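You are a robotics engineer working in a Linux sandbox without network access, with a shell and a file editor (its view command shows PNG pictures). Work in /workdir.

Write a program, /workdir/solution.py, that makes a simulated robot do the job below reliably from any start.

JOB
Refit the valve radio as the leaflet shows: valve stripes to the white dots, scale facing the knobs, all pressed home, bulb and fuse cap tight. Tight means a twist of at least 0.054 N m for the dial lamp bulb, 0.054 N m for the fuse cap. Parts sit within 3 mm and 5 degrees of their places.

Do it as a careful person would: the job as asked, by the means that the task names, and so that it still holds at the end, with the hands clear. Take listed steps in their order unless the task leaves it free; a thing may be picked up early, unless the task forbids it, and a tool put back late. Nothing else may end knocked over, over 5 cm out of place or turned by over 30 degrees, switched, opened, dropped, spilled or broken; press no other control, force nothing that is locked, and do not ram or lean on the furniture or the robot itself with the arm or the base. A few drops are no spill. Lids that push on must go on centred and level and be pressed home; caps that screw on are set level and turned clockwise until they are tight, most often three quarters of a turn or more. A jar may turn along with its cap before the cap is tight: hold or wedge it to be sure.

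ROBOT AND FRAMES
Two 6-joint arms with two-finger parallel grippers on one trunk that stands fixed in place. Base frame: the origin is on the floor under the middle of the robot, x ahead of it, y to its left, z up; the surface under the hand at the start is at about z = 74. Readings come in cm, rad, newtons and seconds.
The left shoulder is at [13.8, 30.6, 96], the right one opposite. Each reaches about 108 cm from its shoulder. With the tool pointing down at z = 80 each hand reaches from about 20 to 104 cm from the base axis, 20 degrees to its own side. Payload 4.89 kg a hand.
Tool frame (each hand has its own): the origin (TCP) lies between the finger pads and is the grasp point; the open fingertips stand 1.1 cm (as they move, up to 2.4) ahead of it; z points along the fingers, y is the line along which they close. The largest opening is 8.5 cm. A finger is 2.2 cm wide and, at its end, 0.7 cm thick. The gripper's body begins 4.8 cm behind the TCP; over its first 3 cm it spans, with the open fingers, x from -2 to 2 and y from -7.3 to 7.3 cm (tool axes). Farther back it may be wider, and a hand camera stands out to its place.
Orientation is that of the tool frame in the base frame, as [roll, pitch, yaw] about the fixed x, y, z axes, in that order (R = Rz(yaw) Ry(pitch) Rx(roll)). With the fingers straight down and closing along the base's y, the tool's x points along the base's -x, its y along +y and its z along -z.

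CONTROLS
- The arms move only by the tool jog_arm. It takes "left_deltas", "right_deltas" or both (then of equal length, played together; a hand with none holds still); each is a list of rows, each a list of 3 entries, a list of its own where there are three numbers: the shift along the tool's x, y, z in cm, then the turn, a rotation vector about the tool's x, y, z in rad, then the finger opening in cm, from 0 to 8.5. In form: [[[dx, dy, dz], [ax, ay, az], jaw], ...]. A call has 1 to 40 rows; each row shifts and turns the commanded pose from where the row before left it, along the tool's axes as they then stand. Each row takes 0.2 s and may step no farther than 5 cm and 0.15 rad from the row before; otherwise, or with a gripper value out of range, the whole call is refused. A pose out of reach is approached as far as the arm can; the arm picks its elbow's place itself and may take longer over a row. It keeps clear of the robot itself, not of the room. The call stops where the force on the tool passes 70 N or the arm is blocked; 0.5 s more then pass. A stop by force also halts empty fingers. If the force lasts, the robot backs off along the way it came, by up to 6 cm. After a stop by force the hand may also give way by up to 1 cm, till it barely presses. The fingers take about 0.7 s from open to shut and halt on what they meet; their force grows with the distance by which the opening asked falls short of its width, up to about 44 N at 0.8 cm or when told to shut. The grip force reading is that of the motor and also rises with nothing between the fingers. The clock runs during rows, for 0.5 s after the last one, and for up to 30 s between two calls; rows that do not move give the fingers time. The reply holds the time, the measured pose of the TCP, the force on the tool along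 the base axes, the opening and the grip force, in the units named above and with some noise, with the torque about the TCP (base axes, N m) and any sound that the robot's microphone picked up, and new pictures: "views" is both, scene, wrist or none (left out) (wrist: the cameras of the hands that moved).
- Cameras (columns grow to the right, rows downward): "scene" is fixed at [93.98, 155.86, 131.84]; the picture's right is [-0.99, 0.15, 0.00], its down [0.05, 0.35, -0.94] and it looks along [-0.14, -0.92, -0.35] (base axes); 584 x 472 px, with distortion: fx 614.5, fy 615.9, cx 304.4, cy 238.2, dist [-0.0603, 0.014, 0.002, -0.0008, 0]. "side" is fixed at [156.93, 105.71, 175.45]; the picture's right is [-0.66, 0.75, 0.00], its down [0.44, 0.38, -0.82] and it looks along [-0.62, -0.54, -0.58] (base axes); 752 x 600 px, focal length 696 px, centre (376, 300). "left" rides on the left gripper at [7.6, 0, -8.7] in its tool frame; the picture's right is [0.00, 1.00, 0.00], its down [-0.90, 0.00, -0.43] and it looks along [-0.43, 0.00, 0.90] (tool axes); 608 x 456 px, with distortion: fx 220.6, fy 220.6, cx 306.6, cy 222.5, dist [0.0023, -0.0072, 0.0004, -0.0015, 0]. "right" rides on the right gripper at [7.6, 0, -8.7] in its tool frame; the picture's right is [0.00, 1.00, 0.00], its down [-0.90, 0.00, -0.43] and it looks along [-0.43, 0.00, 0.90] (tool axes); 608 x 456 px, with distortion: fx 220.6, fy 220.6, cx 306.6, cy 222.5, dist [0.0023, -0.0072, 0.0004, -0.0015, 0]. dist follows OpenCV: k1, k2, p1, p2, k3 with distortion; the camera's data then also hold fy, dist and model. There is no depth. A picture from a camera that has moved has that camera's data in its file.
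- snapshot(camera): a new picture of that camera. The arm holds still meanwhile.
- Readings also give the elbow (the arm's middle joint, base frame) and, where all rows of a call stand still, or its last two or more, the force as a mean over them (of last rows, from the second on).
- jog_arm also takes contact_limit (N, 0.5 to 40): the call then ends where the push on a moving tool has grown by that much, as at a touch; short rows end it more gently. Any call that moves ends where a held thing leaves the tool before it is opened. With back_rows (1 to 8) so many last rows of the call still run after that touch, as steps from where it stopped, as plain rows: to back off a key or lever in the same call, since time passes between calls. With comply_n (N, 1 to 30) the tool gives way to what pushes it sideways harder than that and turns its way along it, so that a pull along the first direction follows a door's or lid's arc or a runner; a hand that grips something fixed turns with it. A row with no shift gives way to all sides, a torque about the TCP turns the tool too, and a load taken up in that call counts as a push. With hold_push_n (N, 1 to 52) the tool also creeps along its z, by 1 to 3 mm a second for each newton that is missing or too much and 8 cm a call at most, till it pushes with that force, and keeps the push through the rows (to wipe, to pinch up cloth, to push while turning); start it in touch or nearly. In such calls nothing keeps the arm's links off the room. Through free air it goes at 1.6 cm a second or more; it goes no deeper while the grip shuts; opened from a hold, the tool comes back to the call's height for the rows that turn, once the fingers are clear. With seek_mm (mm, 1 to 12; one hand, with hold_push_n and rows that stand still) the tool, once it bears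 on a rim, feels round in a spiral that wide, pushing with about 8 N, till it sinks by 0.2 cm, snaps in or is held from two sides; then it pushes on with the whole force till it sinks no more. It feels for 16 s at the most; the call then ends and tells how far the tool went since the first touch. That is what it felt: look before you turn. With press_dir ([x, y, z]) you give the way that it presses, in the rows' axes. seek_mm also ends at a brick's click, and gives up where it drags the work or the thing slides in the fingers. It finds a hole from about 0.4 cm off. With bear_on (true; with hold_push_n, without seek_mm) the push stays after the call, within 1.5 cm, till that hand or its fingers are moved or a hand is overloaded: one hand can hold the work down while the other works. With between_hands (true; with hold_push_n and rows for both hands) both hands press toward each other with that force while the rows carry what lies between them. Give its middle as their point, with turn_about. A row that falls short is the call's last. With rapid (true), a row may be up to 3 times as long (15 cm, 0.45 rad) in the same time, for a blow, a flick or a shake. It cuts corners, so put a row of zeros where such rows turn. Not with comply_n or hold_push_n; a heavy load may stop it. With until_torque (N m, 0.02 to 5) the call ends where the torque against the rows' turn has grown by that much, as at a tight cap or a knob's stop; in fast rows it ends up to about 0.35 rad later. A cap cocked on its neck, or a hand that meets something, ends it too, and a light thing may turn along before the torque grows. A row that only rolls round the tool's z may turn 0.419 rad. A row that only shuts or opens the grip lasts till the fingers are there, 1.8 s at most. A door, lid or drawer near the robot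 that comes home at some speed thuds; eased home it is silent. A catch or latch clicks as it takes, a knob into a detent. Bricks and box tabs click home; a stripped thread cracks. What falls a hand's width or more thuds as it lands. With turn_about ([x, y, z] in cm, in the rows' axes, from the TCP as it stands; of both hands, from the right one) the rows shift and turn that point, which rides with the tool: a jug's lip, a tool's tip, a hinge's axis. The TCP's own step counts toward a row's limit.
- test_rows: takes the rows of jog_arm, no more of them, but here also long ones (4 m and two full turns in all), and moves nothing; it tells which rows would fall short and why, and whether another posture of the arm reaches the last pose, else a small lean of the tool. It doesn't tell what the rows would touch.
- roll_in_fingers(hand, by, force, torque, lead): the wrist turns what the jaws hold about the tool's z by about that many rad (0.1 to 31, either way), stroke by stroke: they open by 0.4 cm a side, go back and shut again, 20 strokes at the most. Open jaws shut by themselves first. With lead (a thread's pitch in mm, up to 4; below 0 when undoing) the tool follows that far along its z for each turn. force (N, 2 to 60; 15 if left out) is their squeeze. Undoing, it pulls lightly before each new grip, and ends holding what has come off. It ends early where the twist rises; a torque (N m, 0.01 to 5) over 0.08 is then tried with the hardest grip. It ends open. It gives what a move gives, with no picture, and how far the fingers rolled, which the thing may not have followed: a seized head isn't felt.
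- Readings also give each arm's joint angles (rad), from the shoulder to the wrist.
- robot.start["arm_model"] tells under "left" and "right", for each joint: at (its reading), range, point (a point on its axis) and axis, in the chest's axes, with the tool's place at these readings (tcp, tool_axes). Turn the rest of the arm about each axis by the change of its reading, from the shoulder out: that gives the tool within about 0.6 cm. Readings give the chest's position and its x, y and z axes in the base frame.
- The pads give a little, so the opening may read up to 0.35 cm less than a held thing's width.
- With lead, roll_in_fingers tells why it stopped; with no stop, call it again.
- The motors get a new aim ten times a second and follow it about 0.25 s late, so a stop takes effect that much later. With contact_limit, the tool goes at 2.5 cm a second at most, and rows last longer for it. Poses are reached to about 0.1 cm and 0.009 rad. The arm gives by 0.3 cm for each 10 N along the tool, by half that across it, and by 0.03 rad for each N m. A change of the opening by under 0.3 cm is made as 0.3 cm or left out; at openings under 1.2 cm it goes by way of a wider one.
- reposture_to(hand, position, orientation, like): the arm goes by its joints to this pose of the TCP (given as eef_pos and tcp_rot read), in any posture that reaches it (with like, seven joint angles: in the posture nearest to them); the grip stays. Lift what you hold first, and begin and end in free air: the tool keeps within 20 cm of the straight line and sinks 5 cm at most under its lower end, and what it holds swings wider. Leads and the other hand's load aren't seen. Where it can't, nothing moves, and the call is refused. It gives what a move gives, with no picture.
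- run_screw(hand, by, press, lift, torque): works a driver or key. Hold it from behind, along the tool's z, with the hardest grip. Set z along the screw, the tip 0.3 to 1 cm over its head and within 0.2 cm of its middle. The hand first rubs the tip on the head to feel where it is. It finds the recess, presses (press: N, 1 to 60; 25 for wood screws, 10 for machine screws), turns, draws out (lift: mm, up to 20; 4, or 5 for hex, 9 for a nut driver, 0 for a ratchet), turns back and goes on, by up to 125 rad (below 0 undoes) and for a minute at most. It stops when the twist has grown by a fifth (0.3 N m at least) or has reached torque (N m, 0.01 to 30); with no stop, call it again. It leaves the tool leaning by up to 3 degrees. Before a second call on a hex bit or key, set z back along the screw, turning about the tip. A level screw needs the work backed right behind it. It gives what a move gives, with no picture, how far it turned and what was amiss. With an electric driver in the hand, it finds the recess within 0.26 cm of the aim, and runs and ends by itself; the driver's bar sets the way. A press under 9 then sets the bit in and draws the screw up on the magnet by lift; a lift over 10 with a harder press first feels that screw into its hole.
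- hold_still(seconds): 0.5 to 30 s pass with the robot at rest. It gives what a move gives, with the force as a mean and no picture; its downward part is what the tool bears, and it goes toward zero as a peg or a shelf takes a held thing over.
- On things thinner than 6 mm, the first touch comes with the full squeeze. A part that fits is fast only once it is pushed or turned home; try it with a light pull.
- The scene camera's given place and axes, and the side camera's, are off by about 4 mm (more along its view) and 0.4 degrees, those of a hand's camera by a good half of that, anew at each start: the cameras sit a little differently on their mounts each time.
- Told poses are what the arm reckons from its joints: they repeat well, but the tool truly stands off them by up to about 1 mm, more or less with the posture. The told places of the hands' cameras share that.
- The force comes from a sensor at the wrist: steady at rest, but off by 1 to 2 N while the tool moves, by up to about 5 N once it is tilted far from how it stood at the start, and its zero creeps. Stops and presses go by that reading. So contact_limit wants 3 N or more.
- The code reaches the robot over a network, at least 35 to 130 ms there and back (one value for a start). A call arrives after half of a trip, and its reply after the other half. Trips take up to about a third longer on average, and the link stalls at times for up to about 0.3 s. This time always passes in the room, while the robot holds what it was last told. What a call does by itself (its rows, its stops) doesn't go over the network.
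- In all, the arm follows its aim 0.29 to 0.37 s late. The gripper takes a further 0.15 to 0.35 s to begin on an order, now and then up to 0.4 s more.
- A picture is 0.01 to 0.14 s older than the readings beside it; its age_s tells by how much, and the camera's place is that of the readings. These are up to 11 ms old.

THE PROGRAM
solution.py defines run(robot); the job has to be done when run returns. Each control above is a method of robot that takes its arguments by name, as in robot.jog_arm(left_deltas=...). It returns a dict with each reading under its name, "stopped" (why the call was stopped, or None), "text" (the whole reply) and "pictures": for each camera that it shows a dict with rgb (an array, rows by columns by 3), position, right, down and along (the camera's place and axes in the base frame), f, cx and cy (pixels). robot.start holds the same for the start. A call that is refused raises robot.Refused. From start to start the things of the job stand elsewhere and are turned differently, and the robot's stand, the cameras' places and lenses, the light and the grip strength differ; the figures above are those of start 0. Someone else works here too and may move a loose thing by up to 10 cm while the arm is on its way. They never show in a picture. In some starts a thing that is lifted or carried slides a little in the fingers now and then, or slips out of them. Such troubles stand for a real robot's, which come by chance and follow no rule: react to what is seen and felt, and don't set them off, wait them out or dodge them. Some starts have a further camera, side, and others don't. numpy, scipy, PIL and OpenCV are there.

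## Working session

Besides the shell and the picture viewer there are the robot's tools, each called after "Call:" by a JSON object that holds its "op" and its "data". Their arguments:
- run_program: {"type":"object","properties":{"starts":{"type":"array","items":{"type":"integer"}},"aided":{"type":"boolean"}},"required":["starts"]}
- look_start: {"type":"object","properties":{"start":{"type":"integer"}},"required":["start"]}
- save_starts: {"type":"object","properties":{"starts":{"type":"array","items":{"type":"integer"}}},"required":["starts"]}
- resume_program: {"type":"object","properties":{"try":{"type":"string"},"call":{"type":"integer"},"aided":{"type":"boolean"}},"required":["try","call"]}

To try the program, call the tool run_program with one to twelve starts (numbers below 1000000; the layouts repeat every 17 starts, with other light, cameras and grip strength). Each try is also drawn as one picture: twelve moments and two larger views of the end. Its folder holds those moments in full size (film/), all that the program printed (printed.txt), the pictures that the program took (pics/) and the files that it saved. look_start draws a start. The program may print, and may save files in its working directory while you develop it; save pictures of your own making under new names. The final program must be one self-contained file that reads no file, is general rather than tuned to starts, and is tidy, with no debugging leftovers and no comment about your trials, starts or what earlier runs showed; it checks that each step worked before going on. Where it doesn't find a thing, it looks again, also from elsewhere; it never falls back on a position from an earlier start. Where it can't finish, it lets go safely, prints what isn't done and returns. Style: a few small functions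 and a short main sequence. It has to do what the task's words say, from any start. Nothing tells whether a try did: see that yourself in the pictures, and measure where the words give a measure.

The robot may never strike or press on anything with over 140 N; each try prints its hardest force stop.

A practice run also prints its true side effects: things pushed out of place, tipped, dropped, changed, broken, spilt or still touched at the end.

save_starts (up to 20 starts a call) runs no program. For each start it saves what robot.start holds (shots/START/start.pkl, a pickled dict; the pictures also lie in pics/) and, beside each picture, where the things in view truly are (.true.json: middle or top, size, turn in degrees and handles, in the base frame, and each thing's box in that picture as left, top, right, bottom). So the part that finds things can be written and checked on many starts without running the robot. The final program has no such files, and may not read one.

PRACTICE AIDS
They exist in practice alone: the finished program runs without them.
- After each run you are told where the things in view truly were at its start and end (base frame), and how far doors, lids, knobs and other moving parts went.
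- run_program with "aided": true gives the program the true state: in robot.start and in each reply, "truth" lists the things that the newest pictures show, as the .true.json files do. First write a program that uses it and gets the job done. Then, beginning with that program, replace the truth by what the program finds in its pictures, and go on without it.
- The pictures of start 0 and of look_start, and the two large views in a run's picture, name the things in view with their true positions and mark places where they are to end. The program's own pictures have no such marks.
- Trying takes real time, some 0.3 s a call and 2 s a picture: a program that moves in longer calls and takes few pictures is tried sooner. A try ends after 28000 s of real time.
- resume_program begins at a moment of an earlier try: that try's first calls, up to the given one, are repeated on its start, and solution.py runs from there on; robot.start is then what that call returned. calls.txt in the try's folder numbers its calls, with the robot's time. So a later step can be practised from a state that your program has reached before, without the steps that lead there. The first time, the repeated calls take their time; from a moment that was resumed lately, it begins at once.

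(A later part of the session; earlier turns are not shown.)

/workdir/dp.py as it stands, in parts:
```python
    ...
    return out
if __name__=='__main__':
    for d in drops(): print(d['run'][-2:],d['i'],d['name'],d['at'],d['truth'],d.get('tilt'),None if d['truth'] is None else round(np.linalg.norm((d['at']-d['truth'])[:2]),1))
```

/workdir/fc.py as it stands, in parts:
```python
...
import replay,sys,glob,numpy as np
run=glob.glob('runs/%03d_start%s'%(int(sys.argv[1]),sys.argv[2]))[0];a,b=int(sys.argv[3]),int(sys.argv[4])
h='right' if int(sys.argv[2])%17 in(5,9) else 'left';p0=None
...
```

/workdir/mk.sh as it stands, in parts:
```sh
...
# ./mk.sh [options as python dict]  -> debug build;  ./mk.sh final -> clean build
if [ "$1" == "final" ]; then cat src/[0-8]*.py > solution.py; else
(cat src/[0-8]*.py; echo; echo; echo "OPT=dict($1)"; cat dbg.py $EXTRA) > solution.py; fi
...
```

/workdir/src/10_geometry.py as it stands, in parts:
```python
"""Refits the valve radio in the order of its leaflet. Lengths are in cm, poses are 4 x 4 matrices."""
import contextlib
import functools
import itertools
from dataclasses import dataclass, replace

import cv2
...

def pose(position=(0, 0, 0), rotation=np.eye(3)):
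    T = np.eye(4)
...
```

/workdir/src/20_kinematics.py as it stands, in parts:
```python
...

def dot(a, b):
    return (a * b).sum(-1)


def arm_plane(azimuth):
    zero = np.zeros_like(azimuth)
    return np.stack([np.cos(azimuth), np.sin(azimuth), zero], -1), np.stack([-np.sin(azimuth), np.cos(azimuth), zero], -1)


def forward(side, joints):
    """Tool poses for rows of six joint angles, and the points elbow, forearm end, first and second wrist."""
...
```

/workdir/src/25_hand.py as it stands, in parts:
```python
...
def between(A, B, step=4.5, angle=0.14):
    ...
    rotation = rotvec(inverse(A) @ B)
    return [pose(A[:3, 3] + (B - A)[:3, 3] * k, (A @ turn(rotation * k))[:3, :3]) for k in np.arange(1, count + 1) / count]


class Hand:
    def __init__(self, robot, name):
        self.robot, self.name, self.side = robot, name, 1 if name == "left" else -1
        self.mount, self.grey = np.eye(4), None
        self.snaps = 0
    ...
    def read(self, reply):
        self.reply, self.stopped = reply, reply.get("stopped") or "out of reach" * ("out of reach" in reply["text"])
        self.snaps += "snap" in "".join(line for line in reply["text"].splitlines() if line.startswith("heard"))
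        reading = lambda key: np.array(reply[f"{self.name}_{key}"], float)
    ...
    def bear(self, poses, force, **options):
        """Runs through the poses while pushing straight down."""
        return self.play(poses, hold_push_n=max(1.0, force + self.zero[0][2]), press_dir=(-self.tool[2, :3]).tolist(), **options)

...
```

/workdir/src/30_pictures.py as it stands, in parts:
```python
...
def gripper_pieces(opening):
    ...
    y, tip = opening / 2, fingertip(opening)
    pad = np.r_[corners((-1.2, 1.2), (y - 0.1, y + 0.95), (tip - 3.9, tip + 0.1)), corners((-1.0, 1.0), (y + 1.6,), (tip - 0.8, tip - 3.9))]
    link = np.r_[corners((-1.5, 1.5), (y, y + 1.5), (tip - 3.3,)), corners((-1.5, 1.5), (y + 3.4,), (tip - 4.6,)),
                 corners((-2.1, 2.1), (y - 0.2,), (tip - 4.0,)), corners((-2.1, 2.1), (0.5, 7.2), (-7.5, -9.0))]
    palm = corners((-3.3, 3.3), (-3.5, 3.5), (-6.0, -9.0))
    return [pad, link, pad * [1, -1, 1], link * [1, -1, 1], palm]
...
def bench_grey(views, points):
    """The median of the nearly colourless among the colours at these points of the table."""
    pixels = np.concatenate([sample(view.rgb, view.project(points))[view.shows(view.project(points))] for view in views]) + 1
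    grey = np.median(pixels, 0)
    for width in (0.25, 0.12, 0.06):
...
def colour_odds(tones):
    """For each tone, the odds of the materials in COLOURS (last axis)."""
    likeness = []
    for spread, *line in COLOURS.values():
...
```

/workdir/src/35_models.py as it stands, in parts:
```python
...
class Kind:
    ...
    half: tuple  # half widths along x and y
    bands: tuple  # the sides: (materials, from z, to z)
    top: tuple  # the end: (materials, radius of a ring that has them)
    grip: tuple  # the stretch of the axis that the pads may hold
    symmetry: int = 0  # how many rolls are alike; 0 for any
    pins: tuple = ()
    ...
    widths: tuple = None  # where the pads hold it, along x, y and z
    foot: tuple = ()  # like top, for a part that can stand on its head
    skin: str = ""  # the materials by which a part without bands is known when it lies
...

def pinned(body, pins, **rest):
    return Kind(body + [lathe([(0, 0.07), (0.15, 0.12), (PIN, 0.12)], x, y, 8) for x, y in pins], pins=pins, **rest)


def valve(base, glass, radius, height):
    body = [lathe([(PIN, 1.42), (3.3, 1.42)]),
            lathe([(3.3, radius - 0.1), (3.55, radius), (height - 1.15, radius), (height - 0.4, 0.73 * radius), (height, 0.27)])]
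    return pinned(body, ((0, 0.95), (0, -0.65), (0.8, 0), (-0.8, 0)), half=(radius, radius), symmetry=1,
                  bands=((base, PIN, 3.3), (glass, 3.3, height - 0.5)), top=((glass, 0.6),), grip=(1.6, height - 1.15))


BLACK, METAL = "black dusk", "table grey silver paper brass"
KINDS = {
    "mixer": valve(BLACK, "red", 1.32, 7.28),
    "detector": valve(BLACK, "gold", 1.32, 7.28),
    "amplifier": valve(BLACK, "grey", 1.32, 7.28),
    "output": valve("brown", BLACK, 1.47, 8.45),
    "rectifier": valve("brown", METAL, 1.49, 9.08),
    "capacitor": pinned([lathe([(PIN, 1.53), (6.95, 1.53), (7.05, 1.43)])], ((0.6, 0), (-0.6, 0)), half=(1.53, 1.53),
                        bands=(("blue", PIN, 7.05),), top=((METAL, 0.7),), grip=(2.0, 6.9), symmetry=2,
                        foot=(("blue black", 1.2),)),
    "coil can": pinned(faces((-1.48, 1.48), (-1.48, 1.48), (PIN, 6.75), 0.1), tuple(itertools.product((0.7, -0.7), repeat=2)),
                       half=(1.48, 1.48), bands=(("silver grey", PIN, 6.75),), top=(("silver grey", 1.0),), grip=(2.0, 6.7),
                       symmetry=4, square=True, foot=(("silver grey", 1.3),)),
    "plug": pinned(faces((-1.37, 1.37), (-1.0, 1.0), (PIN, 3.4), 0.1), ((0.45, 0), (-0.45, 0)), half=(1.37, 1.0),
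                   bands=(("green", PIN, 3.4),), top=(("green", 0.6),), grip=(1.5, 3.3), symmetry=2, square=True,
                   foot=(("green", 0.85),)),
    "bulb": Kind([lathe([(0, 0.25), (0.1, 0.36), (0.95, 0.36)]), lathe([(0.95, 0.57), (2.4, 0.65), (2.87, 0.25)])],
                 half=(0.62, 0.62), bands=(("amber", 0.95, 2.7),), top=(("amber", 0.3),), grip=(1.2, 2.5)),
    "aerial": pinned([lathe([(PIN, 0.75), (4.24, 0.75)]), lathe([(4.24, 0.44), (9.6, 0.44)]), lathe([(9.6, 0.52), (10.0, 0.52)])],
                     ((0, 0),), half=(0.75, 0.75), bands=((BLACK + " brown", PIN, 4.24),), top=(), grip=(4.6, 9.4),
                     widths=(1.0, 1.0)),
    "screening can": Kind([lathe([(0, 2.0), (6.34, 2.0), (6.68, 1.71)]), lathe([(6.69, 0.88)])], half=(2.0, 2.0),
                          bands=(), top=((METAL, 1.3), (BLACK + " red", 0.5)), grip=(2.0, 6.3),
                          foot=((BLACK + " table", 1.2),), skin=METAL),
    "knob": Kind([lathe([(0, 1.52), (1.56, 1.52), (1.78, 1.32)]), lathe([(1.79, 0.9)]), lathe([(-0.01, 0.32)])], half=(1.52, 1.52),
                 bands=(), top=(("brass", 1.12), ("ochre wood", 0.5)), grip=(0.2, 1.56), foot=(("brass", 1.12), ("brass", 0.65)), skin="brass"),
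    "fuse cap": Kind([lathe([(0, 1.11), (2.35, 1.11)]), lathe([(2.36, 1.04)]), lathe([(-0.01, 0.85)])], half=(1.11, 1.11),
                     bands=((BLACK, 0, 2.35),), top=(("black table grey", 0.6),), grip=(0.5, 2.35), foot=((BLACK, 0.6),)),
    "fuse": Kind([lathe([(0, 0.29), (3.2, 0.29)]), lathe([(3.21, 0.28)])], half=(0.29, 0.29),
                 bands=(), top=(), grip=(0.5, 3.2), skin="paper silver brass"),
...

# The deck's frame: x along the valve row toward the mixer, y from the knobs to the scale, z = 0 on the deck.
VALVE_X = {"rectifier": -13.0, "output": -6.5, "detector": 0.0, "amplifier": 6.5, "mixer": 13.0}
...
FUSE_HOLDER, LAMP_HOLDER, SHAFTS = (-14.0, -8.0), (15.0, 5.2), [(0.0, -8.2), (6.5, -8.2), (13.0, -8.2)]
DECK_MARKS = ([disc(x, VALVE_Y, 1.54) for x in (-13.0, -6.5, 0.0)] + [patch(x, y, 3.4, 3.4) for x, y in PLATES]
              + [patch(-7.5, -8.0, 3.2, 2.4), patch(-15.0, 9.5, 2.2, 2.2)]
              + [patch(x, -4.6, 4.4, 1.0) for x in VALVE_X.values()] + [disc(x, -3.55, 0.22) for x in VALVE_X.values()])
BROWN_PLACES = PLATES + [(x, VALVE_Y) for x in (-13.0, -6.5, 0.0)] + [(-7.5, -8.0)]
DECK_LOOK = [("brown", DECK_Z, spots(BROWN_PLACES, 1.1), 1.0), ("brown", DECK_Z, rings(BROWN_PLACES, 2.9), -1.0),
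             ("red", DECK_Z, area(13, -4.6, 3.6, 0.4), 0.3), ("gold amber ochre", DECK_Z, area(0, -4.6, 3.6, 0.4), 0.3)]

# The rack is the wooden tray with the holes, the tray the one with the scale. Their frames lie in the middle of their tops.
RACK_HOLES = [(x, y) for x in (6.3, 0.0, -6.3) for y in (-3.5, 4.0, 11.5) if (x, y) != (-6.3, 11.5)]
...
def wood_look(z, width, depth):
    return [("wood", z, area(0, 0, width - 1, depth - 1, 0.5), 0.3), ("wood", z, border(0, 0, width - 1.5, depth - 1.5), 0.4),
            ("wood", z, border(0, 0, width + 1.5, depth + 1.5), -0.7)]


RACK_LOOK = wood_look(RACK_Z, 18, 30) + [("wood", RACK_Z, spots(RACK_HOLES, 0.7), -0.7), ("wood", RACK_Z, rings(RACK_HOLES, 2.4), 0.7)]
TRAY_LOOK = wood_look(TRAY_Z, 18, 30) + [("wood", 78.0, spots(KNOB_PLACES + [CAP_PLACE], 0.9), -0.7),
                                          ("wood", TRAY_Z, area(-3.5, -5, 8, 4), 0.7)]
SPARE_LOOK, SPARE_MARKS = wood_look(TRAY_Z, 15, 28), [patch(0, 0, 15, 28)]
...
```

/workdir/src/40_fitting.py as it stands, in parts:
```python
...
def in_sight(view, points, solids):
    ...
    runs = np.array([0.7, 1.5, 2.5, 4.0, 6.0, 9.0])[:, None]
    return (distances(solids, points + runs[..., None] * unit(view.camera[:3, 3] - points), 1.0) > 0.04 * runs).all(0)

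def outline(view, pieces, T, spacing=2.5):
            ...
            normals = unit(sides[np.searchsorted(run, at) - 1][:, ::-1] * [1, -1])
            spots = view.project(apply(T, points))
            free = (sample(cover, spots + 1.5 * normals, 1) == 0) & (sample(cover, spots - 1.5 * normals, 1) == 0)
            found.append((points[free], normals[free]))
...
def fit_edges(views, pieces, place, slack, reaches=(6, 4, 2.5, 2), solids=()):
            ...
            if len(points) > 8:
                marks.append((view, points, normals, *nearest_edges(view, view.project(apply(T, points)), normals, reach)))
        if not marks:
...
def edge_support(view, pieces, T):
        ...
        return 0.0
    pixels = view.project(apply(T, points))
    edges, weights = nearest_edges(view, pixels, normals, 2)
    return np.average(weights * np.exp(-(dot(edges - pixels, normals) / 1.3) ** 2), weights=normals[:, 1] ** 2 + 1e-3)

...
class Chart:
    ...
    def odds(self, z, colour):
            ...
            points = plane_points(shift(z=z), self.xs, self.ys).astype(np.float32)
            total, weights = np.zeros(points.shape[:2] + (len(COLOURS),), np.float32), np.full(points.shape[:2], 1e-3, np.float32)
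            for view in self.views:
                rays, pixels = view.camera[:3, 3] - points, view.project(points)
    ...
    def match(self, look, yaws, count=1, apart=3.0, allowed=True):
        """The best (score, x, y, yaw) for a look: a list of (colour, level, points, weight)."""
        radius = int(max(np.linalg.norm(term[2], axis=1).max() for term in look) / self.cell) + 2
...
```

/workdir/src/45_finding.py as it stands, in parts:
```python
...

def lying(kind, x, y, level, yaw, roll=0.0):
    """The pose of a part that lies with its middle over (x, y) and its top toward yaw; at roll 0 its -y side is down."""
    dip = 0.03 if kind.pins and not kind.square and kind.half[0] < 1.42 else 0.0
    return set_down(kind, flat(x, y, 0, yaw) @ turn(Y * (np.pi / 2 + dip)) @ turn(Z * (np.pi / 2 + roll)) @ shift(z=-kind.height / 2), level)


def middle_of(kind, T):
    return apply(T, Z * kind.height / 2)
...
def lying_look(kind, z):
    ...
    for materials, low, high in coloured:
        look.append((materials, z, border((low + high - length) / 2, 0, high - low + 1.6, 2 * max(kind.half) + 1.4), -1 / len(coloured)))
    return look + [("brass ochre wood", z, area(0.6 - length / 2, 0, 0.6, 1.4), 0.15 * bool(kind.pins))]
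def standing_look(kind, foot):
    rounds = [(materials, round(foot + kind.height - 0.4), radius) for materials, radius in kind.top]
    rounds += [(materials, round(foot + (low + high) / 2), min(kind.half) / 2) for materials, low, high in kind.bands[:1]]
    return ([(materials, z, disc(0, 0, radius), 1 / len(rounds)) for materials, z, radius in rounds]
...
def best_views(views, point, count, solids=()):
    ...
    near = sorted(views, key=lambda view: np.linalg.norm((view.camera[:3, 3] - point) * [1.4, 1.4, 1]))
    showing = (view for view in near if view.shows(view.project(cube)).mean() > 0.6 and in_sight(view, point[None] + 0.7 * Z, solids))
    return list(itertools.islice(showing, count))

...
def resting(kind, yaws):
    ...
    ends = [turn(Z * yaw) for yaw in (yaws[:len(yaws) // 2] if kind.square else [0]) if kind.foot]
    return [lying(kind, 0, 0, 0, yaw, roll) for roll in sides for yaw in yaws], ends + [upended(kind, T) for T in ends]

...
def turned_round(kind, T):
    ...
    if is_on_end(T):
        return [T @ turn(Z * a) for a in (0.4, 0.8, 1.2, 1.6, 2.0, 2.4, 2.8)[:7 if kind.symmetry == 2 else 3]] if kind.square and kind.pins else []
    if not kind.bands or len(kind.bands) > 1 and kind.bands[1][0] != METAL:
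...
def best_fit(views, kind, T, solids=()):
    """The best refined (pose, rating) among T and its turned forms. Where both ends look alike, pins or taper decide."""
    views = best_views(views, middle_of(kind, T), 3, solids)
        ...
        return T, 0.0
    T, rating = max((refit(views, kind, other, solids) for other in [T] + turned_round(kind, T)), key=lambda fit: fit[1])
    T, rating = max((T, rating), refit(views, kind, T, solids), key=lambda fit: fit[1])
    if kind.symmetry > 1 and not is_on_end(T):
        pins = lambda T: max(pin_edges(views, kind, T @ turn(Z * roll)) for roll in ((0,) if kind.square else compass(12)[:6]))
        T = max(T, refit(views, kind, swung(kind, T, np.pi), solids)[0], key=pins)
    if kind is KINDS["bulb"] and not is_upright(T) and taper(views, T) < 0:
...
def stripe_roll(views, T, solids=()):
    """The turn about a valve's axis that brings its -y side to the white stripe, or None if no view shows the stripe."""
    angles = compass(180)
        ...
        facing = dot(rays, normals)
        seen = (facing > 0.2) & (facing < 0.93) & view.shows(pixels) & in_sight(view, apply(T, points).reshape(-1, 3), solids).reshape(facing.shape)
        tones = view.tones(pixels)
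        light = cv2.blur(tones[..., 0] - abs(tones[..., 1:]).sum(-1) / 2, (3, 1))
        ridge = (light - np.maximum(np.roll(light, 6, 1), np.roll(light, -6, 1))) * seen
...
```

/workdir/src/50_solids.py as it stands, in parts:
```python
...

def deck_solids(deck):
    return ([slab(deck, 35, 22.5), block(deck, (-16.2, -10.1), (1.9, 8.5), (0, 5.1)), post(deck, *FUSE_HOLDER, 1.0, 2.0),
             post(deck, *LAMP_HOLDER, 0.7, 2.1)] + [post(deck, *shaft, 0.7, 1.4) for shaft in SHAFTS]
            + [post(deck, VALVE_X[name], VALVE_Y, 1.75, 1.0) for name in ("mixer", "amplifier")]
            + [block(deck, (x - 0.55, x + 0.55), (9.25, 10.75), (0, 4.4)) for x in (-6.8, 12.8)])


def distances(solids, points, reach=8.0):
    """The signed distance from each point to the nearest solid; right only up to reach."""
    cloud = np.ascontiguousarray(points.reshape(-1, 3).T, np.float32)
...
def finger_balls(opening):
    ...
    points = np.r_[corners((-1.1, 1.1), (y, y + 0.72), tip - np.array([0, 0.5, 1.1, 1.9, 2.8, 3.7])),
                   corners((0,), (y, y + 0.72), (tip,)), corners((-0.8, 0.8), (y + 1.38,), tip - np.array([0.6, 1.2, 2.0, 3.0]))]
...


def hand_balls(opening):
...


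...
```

```bash
cd /workdir && W=170 ./pl.sh 35 105 4 40;  W=170 ./pl.sh 35 105 5 30; W=170 ./pl.sh 35 104 4 30; W=170 ./pl.sh 35 103 1 40
```

```text
 304 501s fit #4 capacitor
 308 510s found capacitor (66.56 56.73 75.53 ax14 el0) r1.00 
 308 510s pin_roll -> -0 -> (66.56 56.73 75.53 ax14 el0)
 308 510s inspect -> (66.56 56.73 75.53 ax14 el0) rk True 
 308 510s next_move -> 318 options; tilt40 z4.9 x1.1 w3.06 sl0.7 c1.5 goal(86.93 57.60 75.10 y104) seat=False
 310 516s close_in -> True (66.55 56.73 75.53 ax14 el0) 
 321 533s pick -> True open 3.08
 323 538s pin_roll -> -1 -> (86.93 57.67 78.61 y103 tilt0.5)
 323 538s measure_load -> dh [0.04 0.01 0.03] [ 0.12 -0.43 -1.31] deck [0. 0. 0.] 
 323 538s set_in ('(86.94 57.63 75.10 y103)', [1.3, 1.7, 3.0, 3.0])
 339 558s ease_down -> height 0.03 lever [-0.56 -0.83] at [85.95 57.31 80.01]
 339 558s ease_down -> height 0.03 lever [-0.56 -0.83] at [85.95 57.31 80.01]
 345 570s found capacitor (86.89 57.58 75.10 y103) r1.00 
 345 570s inspect -> (86.89 57.58 75.10 y103) rk True 
 345 570s next_move -> 1539 options; tilt0 z5.4 x0.0 w3.06 sl0.7 c-0.3 goal(83.94 31.73 77.35 y45) seat=True
 347 575s close_in -> True (86.89 57.57 75.10 y103) 
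 358 591s pick -> True open 2.96
 359 592s !! travel the arm was stopped on its way (stopped in row 1 (left hand): the held thing left the tool; the commanded pose is now the measured one)
 365 599s found capacitor (86.43 57.40 75.10 y-136) r0.91 
 369 609s found capacitor (86.42 57.38 75.10 y-136) r1.00 
 369 609s inspect -> (86.42 57.38 75.10 y-136) rk False 
 369 609s next_move -> 1582 options; tilt40 z4.8 x0.3 w3.06 sl0.7 c1.1 goal(86.94 57.59 75.10 y-136) seat=False
 371 620s close_in -> True (86.42 57.39 75.10 y-136) 
 382 637s pick -> True open 3.04
 384 638s pin_roll -> 67 -> (86.96 57.63 78.57 y-69 tilt0.4)
 384 638s measure_load -> dh [ 0. -0.03 0.02] [-0.28 0.05 67.02] deck [0. 0. 0.] 
 384 638s set_in ('(86.92 57.58 75.10 y-69)', [1.3, 1.7, 3.0, 3.0])
 402 661s ease_down -> height 0.06 lever [-0.61 0.82] at [86.75 57.33 79.95]
 402 661s ease_down -> height 0.06 lever [0.65 1.94] at [86.75 57.33 79.95]
 408 672s found capacitor (86.92 57.57 75.10 y-69) r1.00 
 408 672s inspect -> (86.92 57.57 75.10 y-69) rk True 
 408 672s next_move -> 1595 options; tilt15 z5.2 x0.4 w3.06 sl0.7 c-0.2 goal(83.94 31.73 77.35 y-135) seat=True
 410 682s close_in -> True (86.93 57.57 75.10 y-69) 
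 421 698s pick -> True open 3.04
 423 702s measure_load -> dh [-0. 0.01 0.01] [0.09 0. 0. ] deck [-0.01 -0.05 0. ] 
 423 702s set_in ('(83.91 31.78 77.35 y-135)', [1.25, 1.65, 8.0, 27.0])
 430 715s Hand.seek -> sunk 0.60 at [83.51 31.87 83.08] stopped in row 3 (left hand): it sank and bears ag
 430 715s feel_socket -> True H 0.50 (83.94 31.76 77.85 y-133 tilt0.1)
 435 721s heard: snap
 438 725s ease_down -> height -0.10 lever [-0.08 -0.82] at [83.52 31.85 82.49]
 440 728s fit #5 bulb
 444 736s found bulb (53.29 -1.10 74.65 ax-50 el0) r0.76 
 444 736s inspect -> (53.29 -1.10 74.65 ax-50 el0) rk True 
 444 736s next_move -> 38 options; tilt60 z2.6 x2.1 w1.24 sl0.7 c2.7 goal(69.90 17.79 80.60 y-165) seat=True
 446 741s close_in -> True (53.29 -1.11 74.65 ax-50 el0) 
 451 750s pick -> True open 1.32
 452 753s heard: thud
 452 753s !! travel the arm was stopped on its way (stopped in row 9 (left hand): the held thing left the tool; the commanded pose is now the measured one)
 458 763s found bulb (49.82 -2.73 74.65 ax-51 el0) r0.68 
 462 773s found bulb (49.94 -2.63 74.65 ax-55 el0) r1.00 
 462 773s inspect -> (49.94 -2.63 74.65 ax-55 el0) rk True 
 462 773s next_move -> 56 options; tilt60 z2.4 x2.1 w1.24 sl0.7 c2.5 goal(69.90 17.79 80.60 y-165) seat=True
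 464 779s close_in -> True (49.87 -2.69 74.65 ax-52 el0) 
 475 796s pick -> True open 1.32
 477 802s measure_load -> dh [0. 0. 0.] [ 0. -0. 0.] deck [-0. 0. 0.] 
 477 802s set_in ('(69.90 17.79 80.60 y-165)', [0.8, 0.8, 2.5, 2.5])
 489 817s ease_down -> height -0.00 lever [-2.58 -2.26] at [69.2 15.8 83.02]
 489 817s ease_down -> height -0.00 lever [-2.58 -2.26] at [69.2 15.8 83.02]
 491 820s screw_tight 
 583 1075s screw_tight -> ok 18.6
 583 1075s fit #6 detector
 260 460s fit #4 capacitor
 264 467s found capacitor (104.49 46.31 75.53 ax-3 el0) r1.00 
 264 467s pin_roll -> -0 -> (104.49 46.31 75.53 ax-3 el0)
 264 467s inspect -> (104.49 46.31 75.53 ax-3 el0) rk True 
 264 467s next_move -> 0 options; None seat=True
 264 467s drag_plan -> (array([ 1.5 , -0.09, 0. ]), array([ 1.5 , -0.09, 0. ]))
 264 467s drag 
 274 495s found capacitor (105.23 46.47 75.53 ax-3 el0) r0.89 
 274 495s pin_roll -> 21 -> (105.23 46.47 75.53 ax-3 el0)
 274 495s inspect -> (105.23 46.47 75.53 ax-3 el0) rk True 
 274 495s next_move -> 0 options; None seat=True
 274 495s drag_plan -> (array([-1.5 , 0.09, 0. ]), array([-1.5 , 0.09, 0. ]))
 274 495s drag 
 278 509s !! drag the fingertips did not find it
 284 519s found capacitor (110.32 46.18 75.53 ax-11 el0) r0.85 
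 288 526s found capacitor (110.33 46.19 75.53 ax-11 el0) r1.00 
 288 526s pin_roll -> 107 -> (110.33 46.19 75.53 ax-11 el0)
 288 526s inspect -> (110.33 46.19 75.53 ax-11 el0) rk True 
 288 526s next_move -> 1 options; tilt130 z1.5 x1.6 w3.06 sl0.7 c9.0 goal(61.02 41.30 75.53 ax-161 el0) seat=False
 290 536s close_in -> True (110.32 46.24 75.53 ax-11 el0) 
 301 554s pick -> True open 3.07
 302 561s set_in ('(61.02 41.30 75.53 ax-161 el0)', [0.0, 0.6, 2.2, 2.2])
 312 575s ease_down -> height 0.03 lever [-2. 0.] at [59.56 41.1 77.16]
 312 575s ease_down -> height 0.03 lever [-2. 0.] at [59.56 41.1 77.16]
 318 586s found capacitor (60.79 41.38 75.53 ax-161 el0) r1.00 
 318 586s pin_roll -> -1 -> (60.79 41.38 75.53 ax-161 el0)
 318 586s inspect -> (60.79 41.38 75.53 ax-161 el0) rk True 
 318 586s next_move -> 302 options; tilt50 z4.7 x1.3 w3.06 sl0.7 c1.8 goal(83.19 52.93 75.10 y135) seat=False
 320 592s close_in -> True (60.81 41.39 75.53 ax-161 el0) 
 329 606s pick -> True open 3.07
 100 181s fit #1 scale
 104 190s found scale (44.29 4.41 76.20 y119) r1.00 
 104 190s inspect -> (44.29 4.41 76.20 y119) rk True 
 104 190s next_move -> 84 options; tilt0 z8.8 x0.0 w0.40 sl0.7 c-0.1 goal(78.33 19.48 78.60 y-135) seat=True
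 106 194s close_in -> True (44.25 4.41 76.20 y119) 
 117 210s pick -> True open 0.41
 119 214s measure_load -> dh [0. 0. 0.] [0. 0. 0.] deck [0.05 0.03 0. ] 
 119 214s set_in ('(78.32 19.43 78.60 y-135)', [4.3, 4.8, 2.2, 27.0])
 130 228s ease_down -> height 4.39 lever [-2.41 1.38] at [78.33 19.41 91.83]
 138 236s ease_down -> height 4.51 lever [-4.44 -8.06] at [78.19 19.58 91.95]
 148 248s ease_down -> height 4.52 lever [-7. -6.] at [78.3 19.69 91.96]
 159 260s ease_down -> height 4.32 lever [3.2 0.4] at [78.43 19.69 91.76]
 170 272s ease_down -> height 4.38 lever [-1.88 7.19] at [78.46 19.27 91.82]
 191 299s ease_down -> height 0.02 lever [-2.08 0.83] at [78.22 19.25 87.46]
 201 310s ease_down -> height 0.01 lever [-0.77 0.14] at [78.18 19.26 87.45]
 203 314s press_home 
 221 335s ease_down -> height -0.02 lever [-0.39 -1.17] at [78.26 19.51 91.01]
 235 351s ease_down -> height -0.04 lever [ 0.31 -0.24] at [78.22 19.55 91.01]
 236 352s fit #2 coil can
```

```bash
cd /workdir && cat > same.py <<'EOF'
"replays logs through the clean build; reports the first call whose arguments differ"
import sys,glob,numpy as np,replay,time
def flat(x):
    if isinstance(x,dict): return [v for k in sorted(x) for v in flat(x[k])]
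    if isinstance(x,(list,tuple)): return [v for y in x for v in flat(y)]
    return [] if isinstance(x,str) else [float(x)]
class R(replay.Replay):
    def __getattr__(s,name):
        def call(**kw):
            if s.i>=len(s.L): raise replay.Diverged('beyond end')
            n,nm,k,d=s.L[s.i];a,b=flat(kw),flat(k)
            if nm!=name or sorted(k)!=sorted(kw) or len(a)!=len(b) or len(a) and abs(np.subtract(a,b)).max()>TOL: raise replay.Diverged(f'call {n} {nm}/{name} {len(a)} {len(b)} '+(str(abs(np.subtract(a,b)).max()) if len(a)==len(b) and a else ''))
            s.i+=1;return replay.full(d)
        return call
TOL=0.02
import os
src=''.join(open(f).read() for f in sorted(glob.glob(os.environ.get('SRC','src')+'/[0-8]*.py')))
for st in sys.argv[2:]:
    G={'__name__':'sol'};exec(compile(src,'sol','exec'),G);r=R('runs/%03d_start%s'%(int(sys.argv[1]),st));t=time.time()
    try: G['run'](r);print(st,'same',r.i,len(r.L),round(time.time()-t),flush=True)
    except replay.Diverged as e: print(st,'DIVERGED',e,flush=True)
EOF
export OMP_NUM_THREADS=1; (timeout 500 python same.py 35 105 2>&1 | tail -5) & (timeout 500 python same.py 35 107 2>&1 | tail -5); wait; grep -n '.\{121,\}' src/[1-3]*.py | cut -d: -f1,2 | tr '\n' ' '
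```

```text
coil can: it slipped out of the fingers
knob: the fingers did not close on it
Not fitted: nothing
107 same 1534 1534 174
capacitor: the arm was stopped on its way (stopped in row 1 (left hand): the held thing left the tool; the commanded pose is now the measured one)
bulb: the arm was stopped on its way (stopped in row 9 (left hand): the held thing left the tool; the commanded pose is now the measured one)
fuse: it slipped out of the fingers
Not fitted: nothing
105 same 1441 1441 194
src/20_kinematics.py:18 src/25_hand.py:8 src/25_hand.py:77 src/30_pictures.py:18 src/30_pictures.py:87 src/35_models.py:72 src/35_models.py:87 src/35_models.py:88 src/35_models.py:95 src/35_models.py:101 src/35_models.py:102 src/35_models.py:103 src/35_models.py:104 src/35_models.py:123 src/35_models.py:134 src/35_models.py:138 
```

```bash
cd /workdir && cat > e3.py <<'EOF'
from ed import *
# ---- 20
fn('20','arm_plane','''
def arm_plane(azimuth):
    """The level directions along and across the plane in which the arm folds."""
    cos, sin = np.cos(azimuth), np.sin(azimuth)
    return np.stack([cos, sin, 0 * cos], -1), np.stack([-sin, cos, 0 * cos], -1)
''')
sub('20','''def dot(a, b):
    return (a * b).sum(-1)


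''','')
sub('10','''def pose(position''','''def dot(a, b):
    return (a * b).sum(-1)


def pose(position''')
sub('10','''"""Refits the valve radio in the order of its leaflet. Lengths are in cm, poses are 4 x 4 matrices."""''',
'''"""Refits the valve radio in the order of its leaflet.

One hand does the work. Its camera finds the radio, the trays and the parts by their colours and outlines. Each part
is taken straight to its seat if a grasp allows that, or else is first dragged free or stood up in the rack. It is
then felt into its seat, and pressed home or screwed tight. Lengths are in cm and poses are 4 x 4 matrices.
"""''')
# ---- 25
sub('25','''    return [pose(A[:3, 3] + (B - A)[:3, 3] * k, (A @ turn(rotation * k))[:3, :3]) for k in np.arange(1, count + 1) / count]''',
'''    shares = np.arange(1, count + 1) / count
    return [pose(A[:3, 3] + (B - A)[:3, 3] * k, (A @ turn(rotation * k))[:3, :3]) for k in shares]''')
sub('25','''class Hand:
''','''class Hand:
    """One arm with its latest readings. jaw is the opening asked for; snaps counts the parts heard to snap in."""

''')
sub('25','''        self.reply, self.stopped = reply, reply.get("stopped") or "out of reach" * ("out of reach" in reply["text"])
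''','''        self.reply = reply
        self.stopped = reply.get("stopped") or ("out of reach" if "out of reach" in reply["text"] else "")
''')
sub('25','''        return self.play(poses, hold_push_n=max(1.0, force + self.zero[0][2]), press_dir=(-self.tool[2, :3]).tolist(), **options)''',
'''        down = (-self.tool[2, :3]).tolist()
        return self.play(poses, hold_push_n=max(1.0, force + self.zero[0][2]), press_dir=down, **options)''')
# ---- 30
sub('30','''    pad = np.r_[corners((-1.2, 1.2), (y - 0.1, y + 0.95), (tip - 3.9, tip + 0.1)), corners((-1.0, 1.0), (y + 1.6,), (tip - 0.8, tip - 3.9))]
    link = np.r_[corners((-1.5, 1.5), (y, y + 1.5), (tip - 3.3,)), corners((-1.5, 1.5), (y + 3.4,), (tip - 4.6,)),
                 corners((-2.1, 2.1), (y - 0.2,), (tip - 4.0,)), corners((-2.1, 2.1), (0.5, 7.2), (-7.5, -9.0))]''',
'''    pad = np.r_[corners((-1.2, 1.2), (y - 0.1, y + 0.95), (tip - 3.9, tip + 0.1)),
                corners((-1.0, 1.0), (y + 1.6,), (tip - 0.8, tip - 3.9))]
    link = np.r_[corners((-1.5, 1.5), (y, y + 1.5), (tip - 3.3,)), corners((-1.5, 1.5), (y + 3.4,), (tip - 4.6,)),
                 corners((-2.1, 2.1), (y - 0.2,), (tip - 4.0,)), corners((-2.1, 2.1), (0.5, 7.2), (-7.5, -9.0))]''')
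sub('30','''    pixels = np.concatenate([sample(view.rgb, view.project(points))[view.shows(view.project(points))] for view in views]) + 1
''','''    projected = [(view, view.project(points)) for view in views]
    pixels = np.concatenate([sample(view.rgb, spots)[view.shows(spots)] for view, spots in projected]) + 1
''')
# ---- 35
s=open('src/35_models.py').read()
a,b=s.index('def pinned('),s.index("# The deck's frame")
s=s[:a]+'''def pinned(body, pins, **rest):
    return Kind(body + [lathe([(0, 0.07), (0.15, 0.12), (PIN, 0.12)], x, y, 8) for x, y in pins], pins=pins, **rest)


def valve(base, glass, radius, height):
    envelope = lathe([(3.3, radius - 0.1), (3.55, radius), (height - 1.15, radius), (height - 0.4, 0.73 * radius),
                      (height, 0.27)])
    return pinned([lathe([(PIN, 1.42), (3.3, 1.42)]), envelope], ((0, 0.95), (0, -0.65), (0.8, 0), (-0.8, 0)),
                  half=(radius, radius), grip=(1.6, height - 1.15), symmetry=1,
                  bands=((base, PIN, 3.3), (glass, 3.3, height - 0.5)), top=((glass, 0.6),))


BLACK, METAL = "black dusk", "table grey silver paper brass"
KINDS = {
    "mixer": valve(BLACK, "red", 1.32, 7.28),
    "detector": valve(BLACK, "gold", 1.32, 7.28),
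    "amplifier": valve(BLACK, "grey", 1.32, 7.28),
    "output": valve("brown", BLACK, 1.47, 8.45),
    "rectifier": valve("brown", METAL, 1.49, 9.08),
    "capacitor": pinned(
        [lathe([(PIN, 1.53), (6.95, 1.53), (7.05, 1.43)])], ((0.6, 0), (-0.6, 0)),
        half=(1.53, 1.53), grip=(2.0, 6.9), symmetry=2,
        bands=(("blue", PIN, 7.05),), top=((METAL, 0.7),), foot=(("blue black", 1.2),)),
    "coil can": pinned(
        faces((-1.48, 1.48), (-1.48, 1.48), (PIN, 6.75), 0.1), tuple(itertools.product((0.7, -0.7), repeat=2)),
        half=(1.48, 1.48), grip=(2.0, 6.7), symmetry=4, square=True,
        bands=(("silver grey", PIN, 6.75),), top=(("silver grey", 1.0),), foot=(("silver grey", 1.3),)),
    "plug": pinned(
        faces((-1.37, 1.37), (-1.0, 1.0), (PIN, 3.4), 0.1), ((0.45, 0), (-0.45, 0)),
        half=(1.37, 1.0), grip=(1.5, 3.3), symmetry=2, square=True,
        bands=(("green", PIN, 3.4),), top=(("green", 0.6),), foot=(("green", 0.85),)),
    "aerial": pinned(
        [lathe([(PIN, 0.75), (4.24, 0.75)]), lathe([(4.24, 0.44), (9.6, 0.44)]), lathe([(9.6, 0.52), (10.0, 0.52)])],
        ((0, 0),), half=(0.75, 0.75), grip=(4.6, 9.4), widths=(1.0, 1.0), bands=((BLACK + " brown", PIN, 4.24),)),
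    "bulb": Kind(
        [lathe([(0, 0.25), (0.1, 0.36), (0.95, 0.36)]), lathe([(0.95, 0.57), (2.4, 0.65), (2.87, 0.25)])],
        half=(0.62, 0.62), grip=(1.2, 2.5), bands=(("amber", 0.95, 2.7),), top=(("amber", 0.3),)),
    "screening can": Kind(
        [lathe([(0, 2.0), (6.34, 2.0), (6.68, 1.71)]), lathe([(6.69, 0.88)])], half=(2.0, 2.0), grip=(2.0, 6.3),
        top=((METAL, 1.3), (BLACK + " red", 0.5)), foot=((BLACK + " table", 1.2),), skin=METAL),
    "knob": Kind(
        [lathe([(0, 1.52), (1.56, 1.52), (1.78, 1.32)]), lathe([(1.79, 0.9)]), lathe([(-0.01, 0.32)])],
        half=(1.52, 1.52), grip=(0.2, 1.56),
        top=(("brass", 1.12), ("ochre wood", 0.5)), foot=(("brass", 1.12), ("brass", 0.65)), skin="brass"),
    "fuse cap": Kind(
        [lathe([(0, 1.11), (2.35, 1.11)]), lathe([(2.36, 1.04)]), lathe([(-0.01, 0.85)])],
        half=(1.11, 1.11), grip=(0.5, 2.35),
        bands=((BLACK, 0, 2.35),), top=(("black table grey", 0.6),), foot=((BLACK, 0.6),)),
    "fuse": Kind(
        [lathe([(0, 0.29), (3.2, 0.29)]), lathe([(3.21, 0.28)])],
        half=(0.29, 0.29), grip=(0.5, 3.2), skin="paper silver brass"),
    "scale": Kind(
        faces((-9.9, 9.9), (-0.2, 0.2), (0, 10.0)), half=(9.9, 0.2), grip=(5.0, 10.0), symmetry=1, square=True),
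}

'''+s[b:]
open('src/35_models.py','w').write(s)
sub('35','''    bands: tuple  # the sides: (materials, from z, to z)
    top: tuple  # the end: (materials, radius of a ring that has them)
    grip: tuple  # the stretch of the axis that the pads may hold
''','''    grip: tuple  # the stretch of the axis that the pads may hold
''')
sub('35','''    foot: tuple = ()  # like top''','''    bands: tuple = ()  # the sides: (materials, from z, to z)
    top: tuple = ()  # the upper end: (materials, radius of a ring that has them)
    foot: tuple = ()  # like top''')
sub('35','''DECK_MARKS = ([disc(x, VALVE_Y, 1.54)''','''
# MARKS are outlines that a pose is refined by. A LOOK is what a thing is found by: (materials, level, points, weight).
DECK_MARKS = ([disc(x, VALVE_Y, 1.54)''')
sub('35','''              + [patch(x, -4.6, 4.4, 1.0) for x in VALVE_X.values()] + [disc(x, -3.55, 0.22) for x in VALVE_X.values()])''',
'''              + [patch(x, -4.6, 4.4, 1.0) for x in VALVE_X.values()]
              + [disc(x, -3.55, 0.22) for x in VALVE_X.values()])''')
sub('35','''             ("red", DECK_Z, area(13, -4.6, 3.6, 0.4), 0.3), ("gold amber ochre", DECK_Z, area(0, -4.6, 3.6, 0.4), 0.3)]''',
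'''             ("red", DECK_Z, area(13, -4.6, 3.6, 0.4), 0.3),
             ("gold amber ochre", DECK_Z, area(0, -4.6, 3.6, 0.4), 0.3)]''')
sub('35','''# The rack is the wooden tray with the holes, the tray the one with the scale. Their frames lie in the middle of their tops.''',
'''# The rack is the board with the holes, the tray the one with the scale. Their frames lie in the middle of their tops.''')
sub('35','''    return [("wood", z, area(0, 0, width - 1, depth - 1, 0.5), 0.3), ("wood", z, border(0, 0, width - 1.5, depth - 1.5), 0.4),
''','''    return [("wood", z, area(0, 0, width - 1, depth - 1, 0.5), 0.3),
            ("wood", z, border(0, 0, width - 1.5, depth - 1.5), 0.4),
''')
sub('35','''RACK_LOOK = wood_look(RACK_Z, 18, 30) + [("wood", RACK_Z, spots(RACK_HOLES, 0.7), -0.7), ("wood", RACK_Z, rings(RACK_HOLES, 2.4), 0.7)]''',
'''RACK_LOOK = wood_look(RACK_Z, 18, 30) + [("wood", RACK_Z, spots(RACK_HOLES, 0.7), -0.7),
                                         ("wood", RACK_Z, rings(RACK_HOLES, 2.4), 0.7)]''')
sub('35','''                                          ("wood", TRAY_Z, area''','''                                         ("wood", TRAY_Z, area''')
sub('30','''spots)[view.shows(spots)] for view, spots in projected''','''at)[view.shows(at)] for view, at in projected''')
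# ---- 40
sub('40','''            spots = view.project(apply(T, points))
            free = (sample(cover, spots + 1.5 * normals, 1) == 0) & (sample(cover, spots - 1.5 * normals, 1) == 0)''',
'''            marks = view.project(apply(T, points))
            free = (sample(cover, marks + 1.5 * normals, 1) == 0) & (sample(cover, marks - 1.5 * normals, 1) == 0)''')
sub('40','''    return (distances(solids, points + runs[..., None] * unit(view.camera[:3, 3] - points), 1.0) > 0.04 * runs).all(0)''',
'''    rays = points + runs[..., None] * unit(view.camera[:3, 3] - points)
    return (distances(solids, rays, 1.0) > 0.04 * runs).all(0)''')
sub('40','''                marks.append((view, points, normals, *nearest_edges(view, view.project(apply(T, points)), normals, reach)))''',
'''                pixels = view.project(apply(T, points))
                marks.append((view, points, normals, *nearest_edges(view, pixels, normals, reach)))''')
sub('40','''    return np.average(weights * np.exp(-(dot(edges - pixels, normals) / 1.3) ** 2), weights=normals[:, 1] ** 2 + 1e-3)''',
'''    support = weights * np.exp(-(dot(edges - pixels, normals) / 1.3) ** 2)
    return np.average(support, weights=normals[:, 1] ** 2 + 1e-3)''')
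sub('40','''            total, weights = np.zeros(points.shape[:2] + (len(COLOURS),), np.float32), np.full(points.shape[:2], 1e-3, np.float32)
''','''            total = np.zeros(points.shape[:2] + (len(COLOURS),), np.float32)
            weights = np.full(points.shape[:2], 1e-3, np.float32)
''')
sub('40','''"""The best (score, x, y, yaw) for a look: a list of (colour, level, points, weight)."""''','''"""The best few (score, x, y, yaw) at which the chart has this look."""''')
# ---- 45
fn('45','lying','''
def lying(kind, x, y, level, yaw, roll=0.0):
    """The pose of a part that lies with its middle over (x, y) and its top toward yaw; roll 0 has its -y side down."""
    dip = 0.03 if kind.pins and not kind.square and kind.half[0] < 1.42 else 0.0
    T = flat(x, y, 0, yaw) @ turn(Y * (np.pi / 2 + dip)) @ turn(Z * (np.pi / 2 + roll)) @ shift(z=-kind.height / 2)
    return set_down(kind, T, level)
''')
sub('45','''        look.append((materials, z, border((low + high - length) / 2, 0, high - low + 1.6, 2 * max(kind.half) + 1.4), -1 / len(coloured)))''',
'''        outside = border((low + high - length) / 2, 0, high - low + 1.6, 2 * max(kind.half) + 1.4)
        look.append((materials, z, outside, -1 / len(coloured)))''')
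sub('45','''    rounds += [(materials, round(foot + (low + high) / 2), min(kind.half) / 2) for materials, low, high in kind.bands[:1]]''',
'''    for materials, low, high in kind.bands[:1]:
        rounds.append((materials, round(foot + (low + high) / 2), min(kind.half) / 2))''')
fn('45','likeness','''
def skins(kind, T):
    """(materials, points, normals) for the faces by which the part is known in this pose."""
    found = []
    if is_upright(T):
        found += [(materials, disc(0, 0, radius) + Z * (kind.height - 0.1), Z) for materials, radius in kind.top]
    elif is_on_end(T):
        found += [(materials, disc(0, 0, radius) + Z * PIN * bool(kind.pins), -Z) for materials, radius in kind.foot]
    bands = [(kind.skin, 0.2, kind.height - 0.2)] if kind.skin and not is_on_end(T) else kind.bands
    normals = lathe([(0, 1)] * 4)
    for materials, low, high in bands:
        heights = np.repeat(np.linspace(low + 0.4, high - 0.4, 4), 32)[:, None]
        found.append((materials, normals * (*kind.half, 0) + Z * heights, normals))
    return found


def likeness(views, kind, T, solids=()):
    """How much the pictures show the part's materials where it would be. A side that hardly shows counts little."""
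    sides = skins(kind, T)
    sums = np.full((len(sides), 2), 1e-6)
    for view in views:
        eye = apply(inverse(T), view.camera[:3, 3])
        for row, (materials, points, normals) in zip(sums, sides):
            pixels = view.project(apply(T, points))
            weights = (dot(unit(eye - points), normals) - 0.4).clip(0) * view.shows(pixels) / len(points)
            weights *= in_sight(view, apply(T, points) + 0.2 * Z, solids)
            row += weights @ odds_of(colour_odds(view.tones(pixels)), materials), weights.sum()
    trust = (sums[:, 1] / max(len(views), 1) / 0.05).clip(0, 1)
    return float(np.prod((0.03 + 0.96 * sums[:, 0] / sums[:, 1]) ** (trust / max(trust.sum(), 1))))
''')
sub('45','''    showing = (view for view in near if view.shows(view.project(cube)).mean() > 0.6 and in_sight(view, point[None] + 0.7 * Z, solids))
    return list(itertools.islice(showing, count))''','''    shows = lambda view: view.shows(view.project(cube)).mean() > 0.6 and in_sight(view, point[None] + 0.7 * Z, solids)
    return list(itertools.islice(filter(shows, near), count))''')
fn('45','guesses','''
def colour_guesses(chart, kind, floor, has_room):
    """Rough poses of the part wherever the chart looks like it. floor(points) gives the level it rests on there."""
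    levels = floor(plane_points(np.eye(4), chart.xs, chart.ys))
    flat_ones, upright_ones = [], []
    for level in np.unique(levels[np.isfinite(levels)]):
        allowed, weight = levels == level, 1.0 if level == TABLE_Z else 0.75
        for half, roll in {kind.half[0]: np.pi / 2, kind.half[1]: 0.0}.items() if kind.bands else ():
            look = lying_look(kind, round(2 * (level + (1.4 if kind.square else 1) * half)) / 2)
            flat_ones += [(weight * score, lying(kind, x, y, level, yaw, roll if kind.square else 0.6))
                          for score, x, y, yaw in chart.match(look, compass(24), 10, 2.5, allowed)]
        if min(kind.half) > 0.9:
            upright_ones += [(score, shift(x, y, level))
                             for score, x, y, _ in chart.match(standing_look(kind, level), [0], 4, 2.5, allowed)]
    best = lambda found: [T for score, T in sorted(found, key=lambda item: -item[0]) if score > 0.15 and has_room(T)]
    return best(flat_ones)[:6] + best(upright_ones)[:2 if kind.bands else 4]
''')
sub('60','poses + guesses(chart','poses + colour_guesses(chart')
sub('45','''    return [lying(kind, 0, 0, 0, yaw, roll) for roll in sides for yaw in yaws], ends + [upended(kind, T) for T in ends]''',
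'''    ends += [upended(kind, T) for T in ends]
    return [lying(kind, 0, 0, 0, yaw, roll) for roll in sides for yaw in yaws], ends''')
sub('45','''        return [T @ turn(Z * a) for a in (0.4, 0.8, 1.2, 1.6, 2.0, 2.4, 2.8)[:7 if kind.symmetry == 2 else 3]] if kind.square and kind.pins else []''',
'''        count = 0 if not (kind.square and kind.pins) else 7 if kind.symmetry == 2 else 3
        return [T @ turn(Z * 0.4 * (k + 1)) for k in range(count)]''')
sub('45','''    """The best refined (pose, rating) among T and its turned forms. Where both ends look alike, pins or taper decide."""''',
'''    """The best refined (pose, rating) among T and its turned forms. Pins or taper decide between like ends."""''')
sub('45','''    T, rating = max((refit(views, kind, other, solids) for other in [T] + turned_round(kind, T)), key=lambda fit: fit[1])
    T, rating = max((T, rating), refit(views, kind, T, solids), key=lambda fit: fit[1])
''','''    best = max((refit(views, kind, other, solids) for other in [T] + turned_round(kind, T)), key=lambda fit: fit[1])
    T, rating = max(best, refit(views, kind, best[0], solids), key=lambda fit: fit[1])
''')
sub('45','''        pins = lambda T: max(pin_edges(views, kind, T @ turn(Z * roll)) for roll in ((0,) if kind.square else compass(12)[:6]))
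''','''        angles = (0,) if kind.square else compass(12)[:6]
        pins = lambda T: max(pin_edges(views, kind, T @ turn(Z * angle)) for angle in angles)
''')
sub('45','''    """The turn about a valve's axis that brings its -y side to the white stripe, or None if no view shows the stripe."""''',
'''    """The turn about a valve's axis that brings its -y side to the white stripe, or None if that doesn't show."""''')
sub('45','''        seen = (facing > 0.2) & (facing < 0.93) & view.shows(pixels) & in_sight(view, apply(T, points).reshape(-1, 3), solids).reshape(facing.shape)
''','''        seen = (facing > 0.2) & (facing < 0.93) & view.shows(pixels)
        seen &= in_sight(view, apply(T, points).reshape(-1, 3), solids).reshape(facing.shape)
''')
# ---- 50
fn('50','deck_solids','''
def deck_solids(deck):
    transformer = block(deck, (-16.2, -10.1), (1.9, 8.5), (0, 5.1))
    holders = [post(deck, *FUSE_HOLDER, 1.0, 2.0), post(deck, *LAMP_HOLDER, 0.7, 2.1)]
    shafts = [post(deck, *shaft, 0.7, 1.4) for shaft in SHAFTS]
    collars = [post(deck, VALVE_X[name], VALVE_Y, 1.75, 1.0) for name in ("mixer", "amplifier")]
    brackets = [block(deck, (x - 0.55, x + 0.55), (9.25, 10.75), (0, 4.4)) for x in (-6.8, 12.8)]
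    return [slab(deck, 35, 22.5), transformer] + holders + shafts + collars + brackets
''')
fn('50','distances','''
def distances(solids, points, reach=8.0, table=True):
    """The signed distance from each point to the nearest solid, or to the table; right only up to reach."""
    cloud = np.ascontiguousarray(points.reshape(-1, 3).T, np.float32)
    nearest = np.minimum(cloud[2] - TABLE_Z, reach) if table else np.full_like(cloud[2], reach)
    low, high = cloud.min(1, initial=1e3) - reach, cloud.max(1, initial=-1e3) + reach
    for T, half, rounding in solids:
        extent = abs(T[:3, :3]) @ half
        if (T[:3, 3] + extent > low).all() and (T[:3, 3] - extent < high).all():
            local, core = inverse(T).astype(np.float32), np.float32(half - (rounding, rounding, 0))
            x, y, z = abs(local[:3, :3] @ cloud + local[:3, 3:]) - core[:, None]
            nearest = np.minimum(nearest, beyond(beyond(x, y) - np.float32(rounding), z))
    return nearest.reshape(points.shape[:-1])
''')
sub('50','def distances(','''def beyond(a, b):
    """The signed distance to a corner, from those to its two faces."""
    return np.sqrt(a.clip(0) ** 2 + b.clip(0) ** 2) + np.maximum(a, b).clip(None, 0)


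def distances(''')
sub('50','''                   corners((0,), (y, y + 0.72), (tip,)), corners((-0.8, 0.8), (y + 1.38,), tip - np.array([0.6, 1.2, 2.0, 3.0]))]''',
'''                   corners((0,), (y, y + 0.72), (tip,)),
                   corners((-0.8, 0.8), (y + 1.38,), tip - np.array([0.6, 1.2, 2.0, 3.0]))]''')
fn('50','hand_balls','''
def hand_balls(opening):
    """The same for the rest of the gripper, with a margin."""
    y, tip = opening / 2, fingertip(opening)
    struts = (1.05, (y + 0.75, tip - 4.5), (1.4, -8.4)), (0.5, (y + 2.55, tip - 5.1), (6.1, -7.4))
    links = [(x, *place, 1.05) for x, start, end in struts for place in np.linspace(start, end, 4)]
    quarter = np.array(links + [(0.5, 2.0, -7.6, 1.7), (0.5, 0, -7.6, 1.7), (0, 4.0, -9.5, 2.2)])
    camera = [(8.4, 0, -10.2, 2.8), (5, 0, -11.3, 2.3), (-3.6, 0, -10.2, 2.6)]
    wrist = [(0, 0, -11.8, 4.3), (0, 0, -15.5, 4.6), (0, 0, -19.5, 5.2)]
    return np.concatenate([quarter * (a, b, 1, 1) for a in (1, -1) for b in (1, -1)] + [camera, wrist])
''')
sub('50','''def clearance(solids, tools, balls):''','''def clearance(solids, tools, balls, table=True):''')
sub('50','''    return (distances(solids, centres) - balls[:, 3]).min(1)''','''    return (distances(solids, centres, table=table) - balls[:, 3]).min(1)''')
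sub('50','''             (end, first, 4.6, (-0.2, 0.3, 0.65, 1.0)), (first, second, 4.6, (-0.15, 0.5, 1.1)), (second, tools[:, :3, 3], 4.6, (-0.1,)))''',
'''             (end, first, 4.6, (-0.2, 0.3, 0.65, 1.0)), (first, second, 4.6, (-0.15, 0.5, 1.1)),
             (second, tools[:, :3, 3], 4.6, (-0.1,)))''')
fn('50','corner_clearance','''
def corner_clearance(solids, tools, opening):
    """How far the solids' sharp top corners, which may fit between the balls, stay from the fingers."""
    tops = [apply(T, patch(0, 0, 2 * x, 2 * y) + z * Z) for T, (x, y, z), rounding in solids if not rounding]
    local = (np.concatenate(tops) - tools[:, None, :3, 3]) @ tools[:, :3, :3]
    local[..., 1] = abs(local[..., 1])
    inner = shift(0, opening / 2, fingertip(opening))
    finger = [block(inner, (-1.1, 1.1), (0, 0.72), (-3.7, 0)), block(inner, (-0.8, 0.8), (0, 1.38), (-3.7, -0.6))]
    return distances(finger, local, table=False).min(1) - 0.1
''')
EOF
python e3.py && grep -n '.\{121,\}' src/[1-4]*.py src/50*.py
```

```text
src/40_fitting.py:138:            scores.append(sum(cv2.filter2D(maps[key], -1, kernels[key], borderType=cv2.BORDER_CONSTANT) for key in maps))
```

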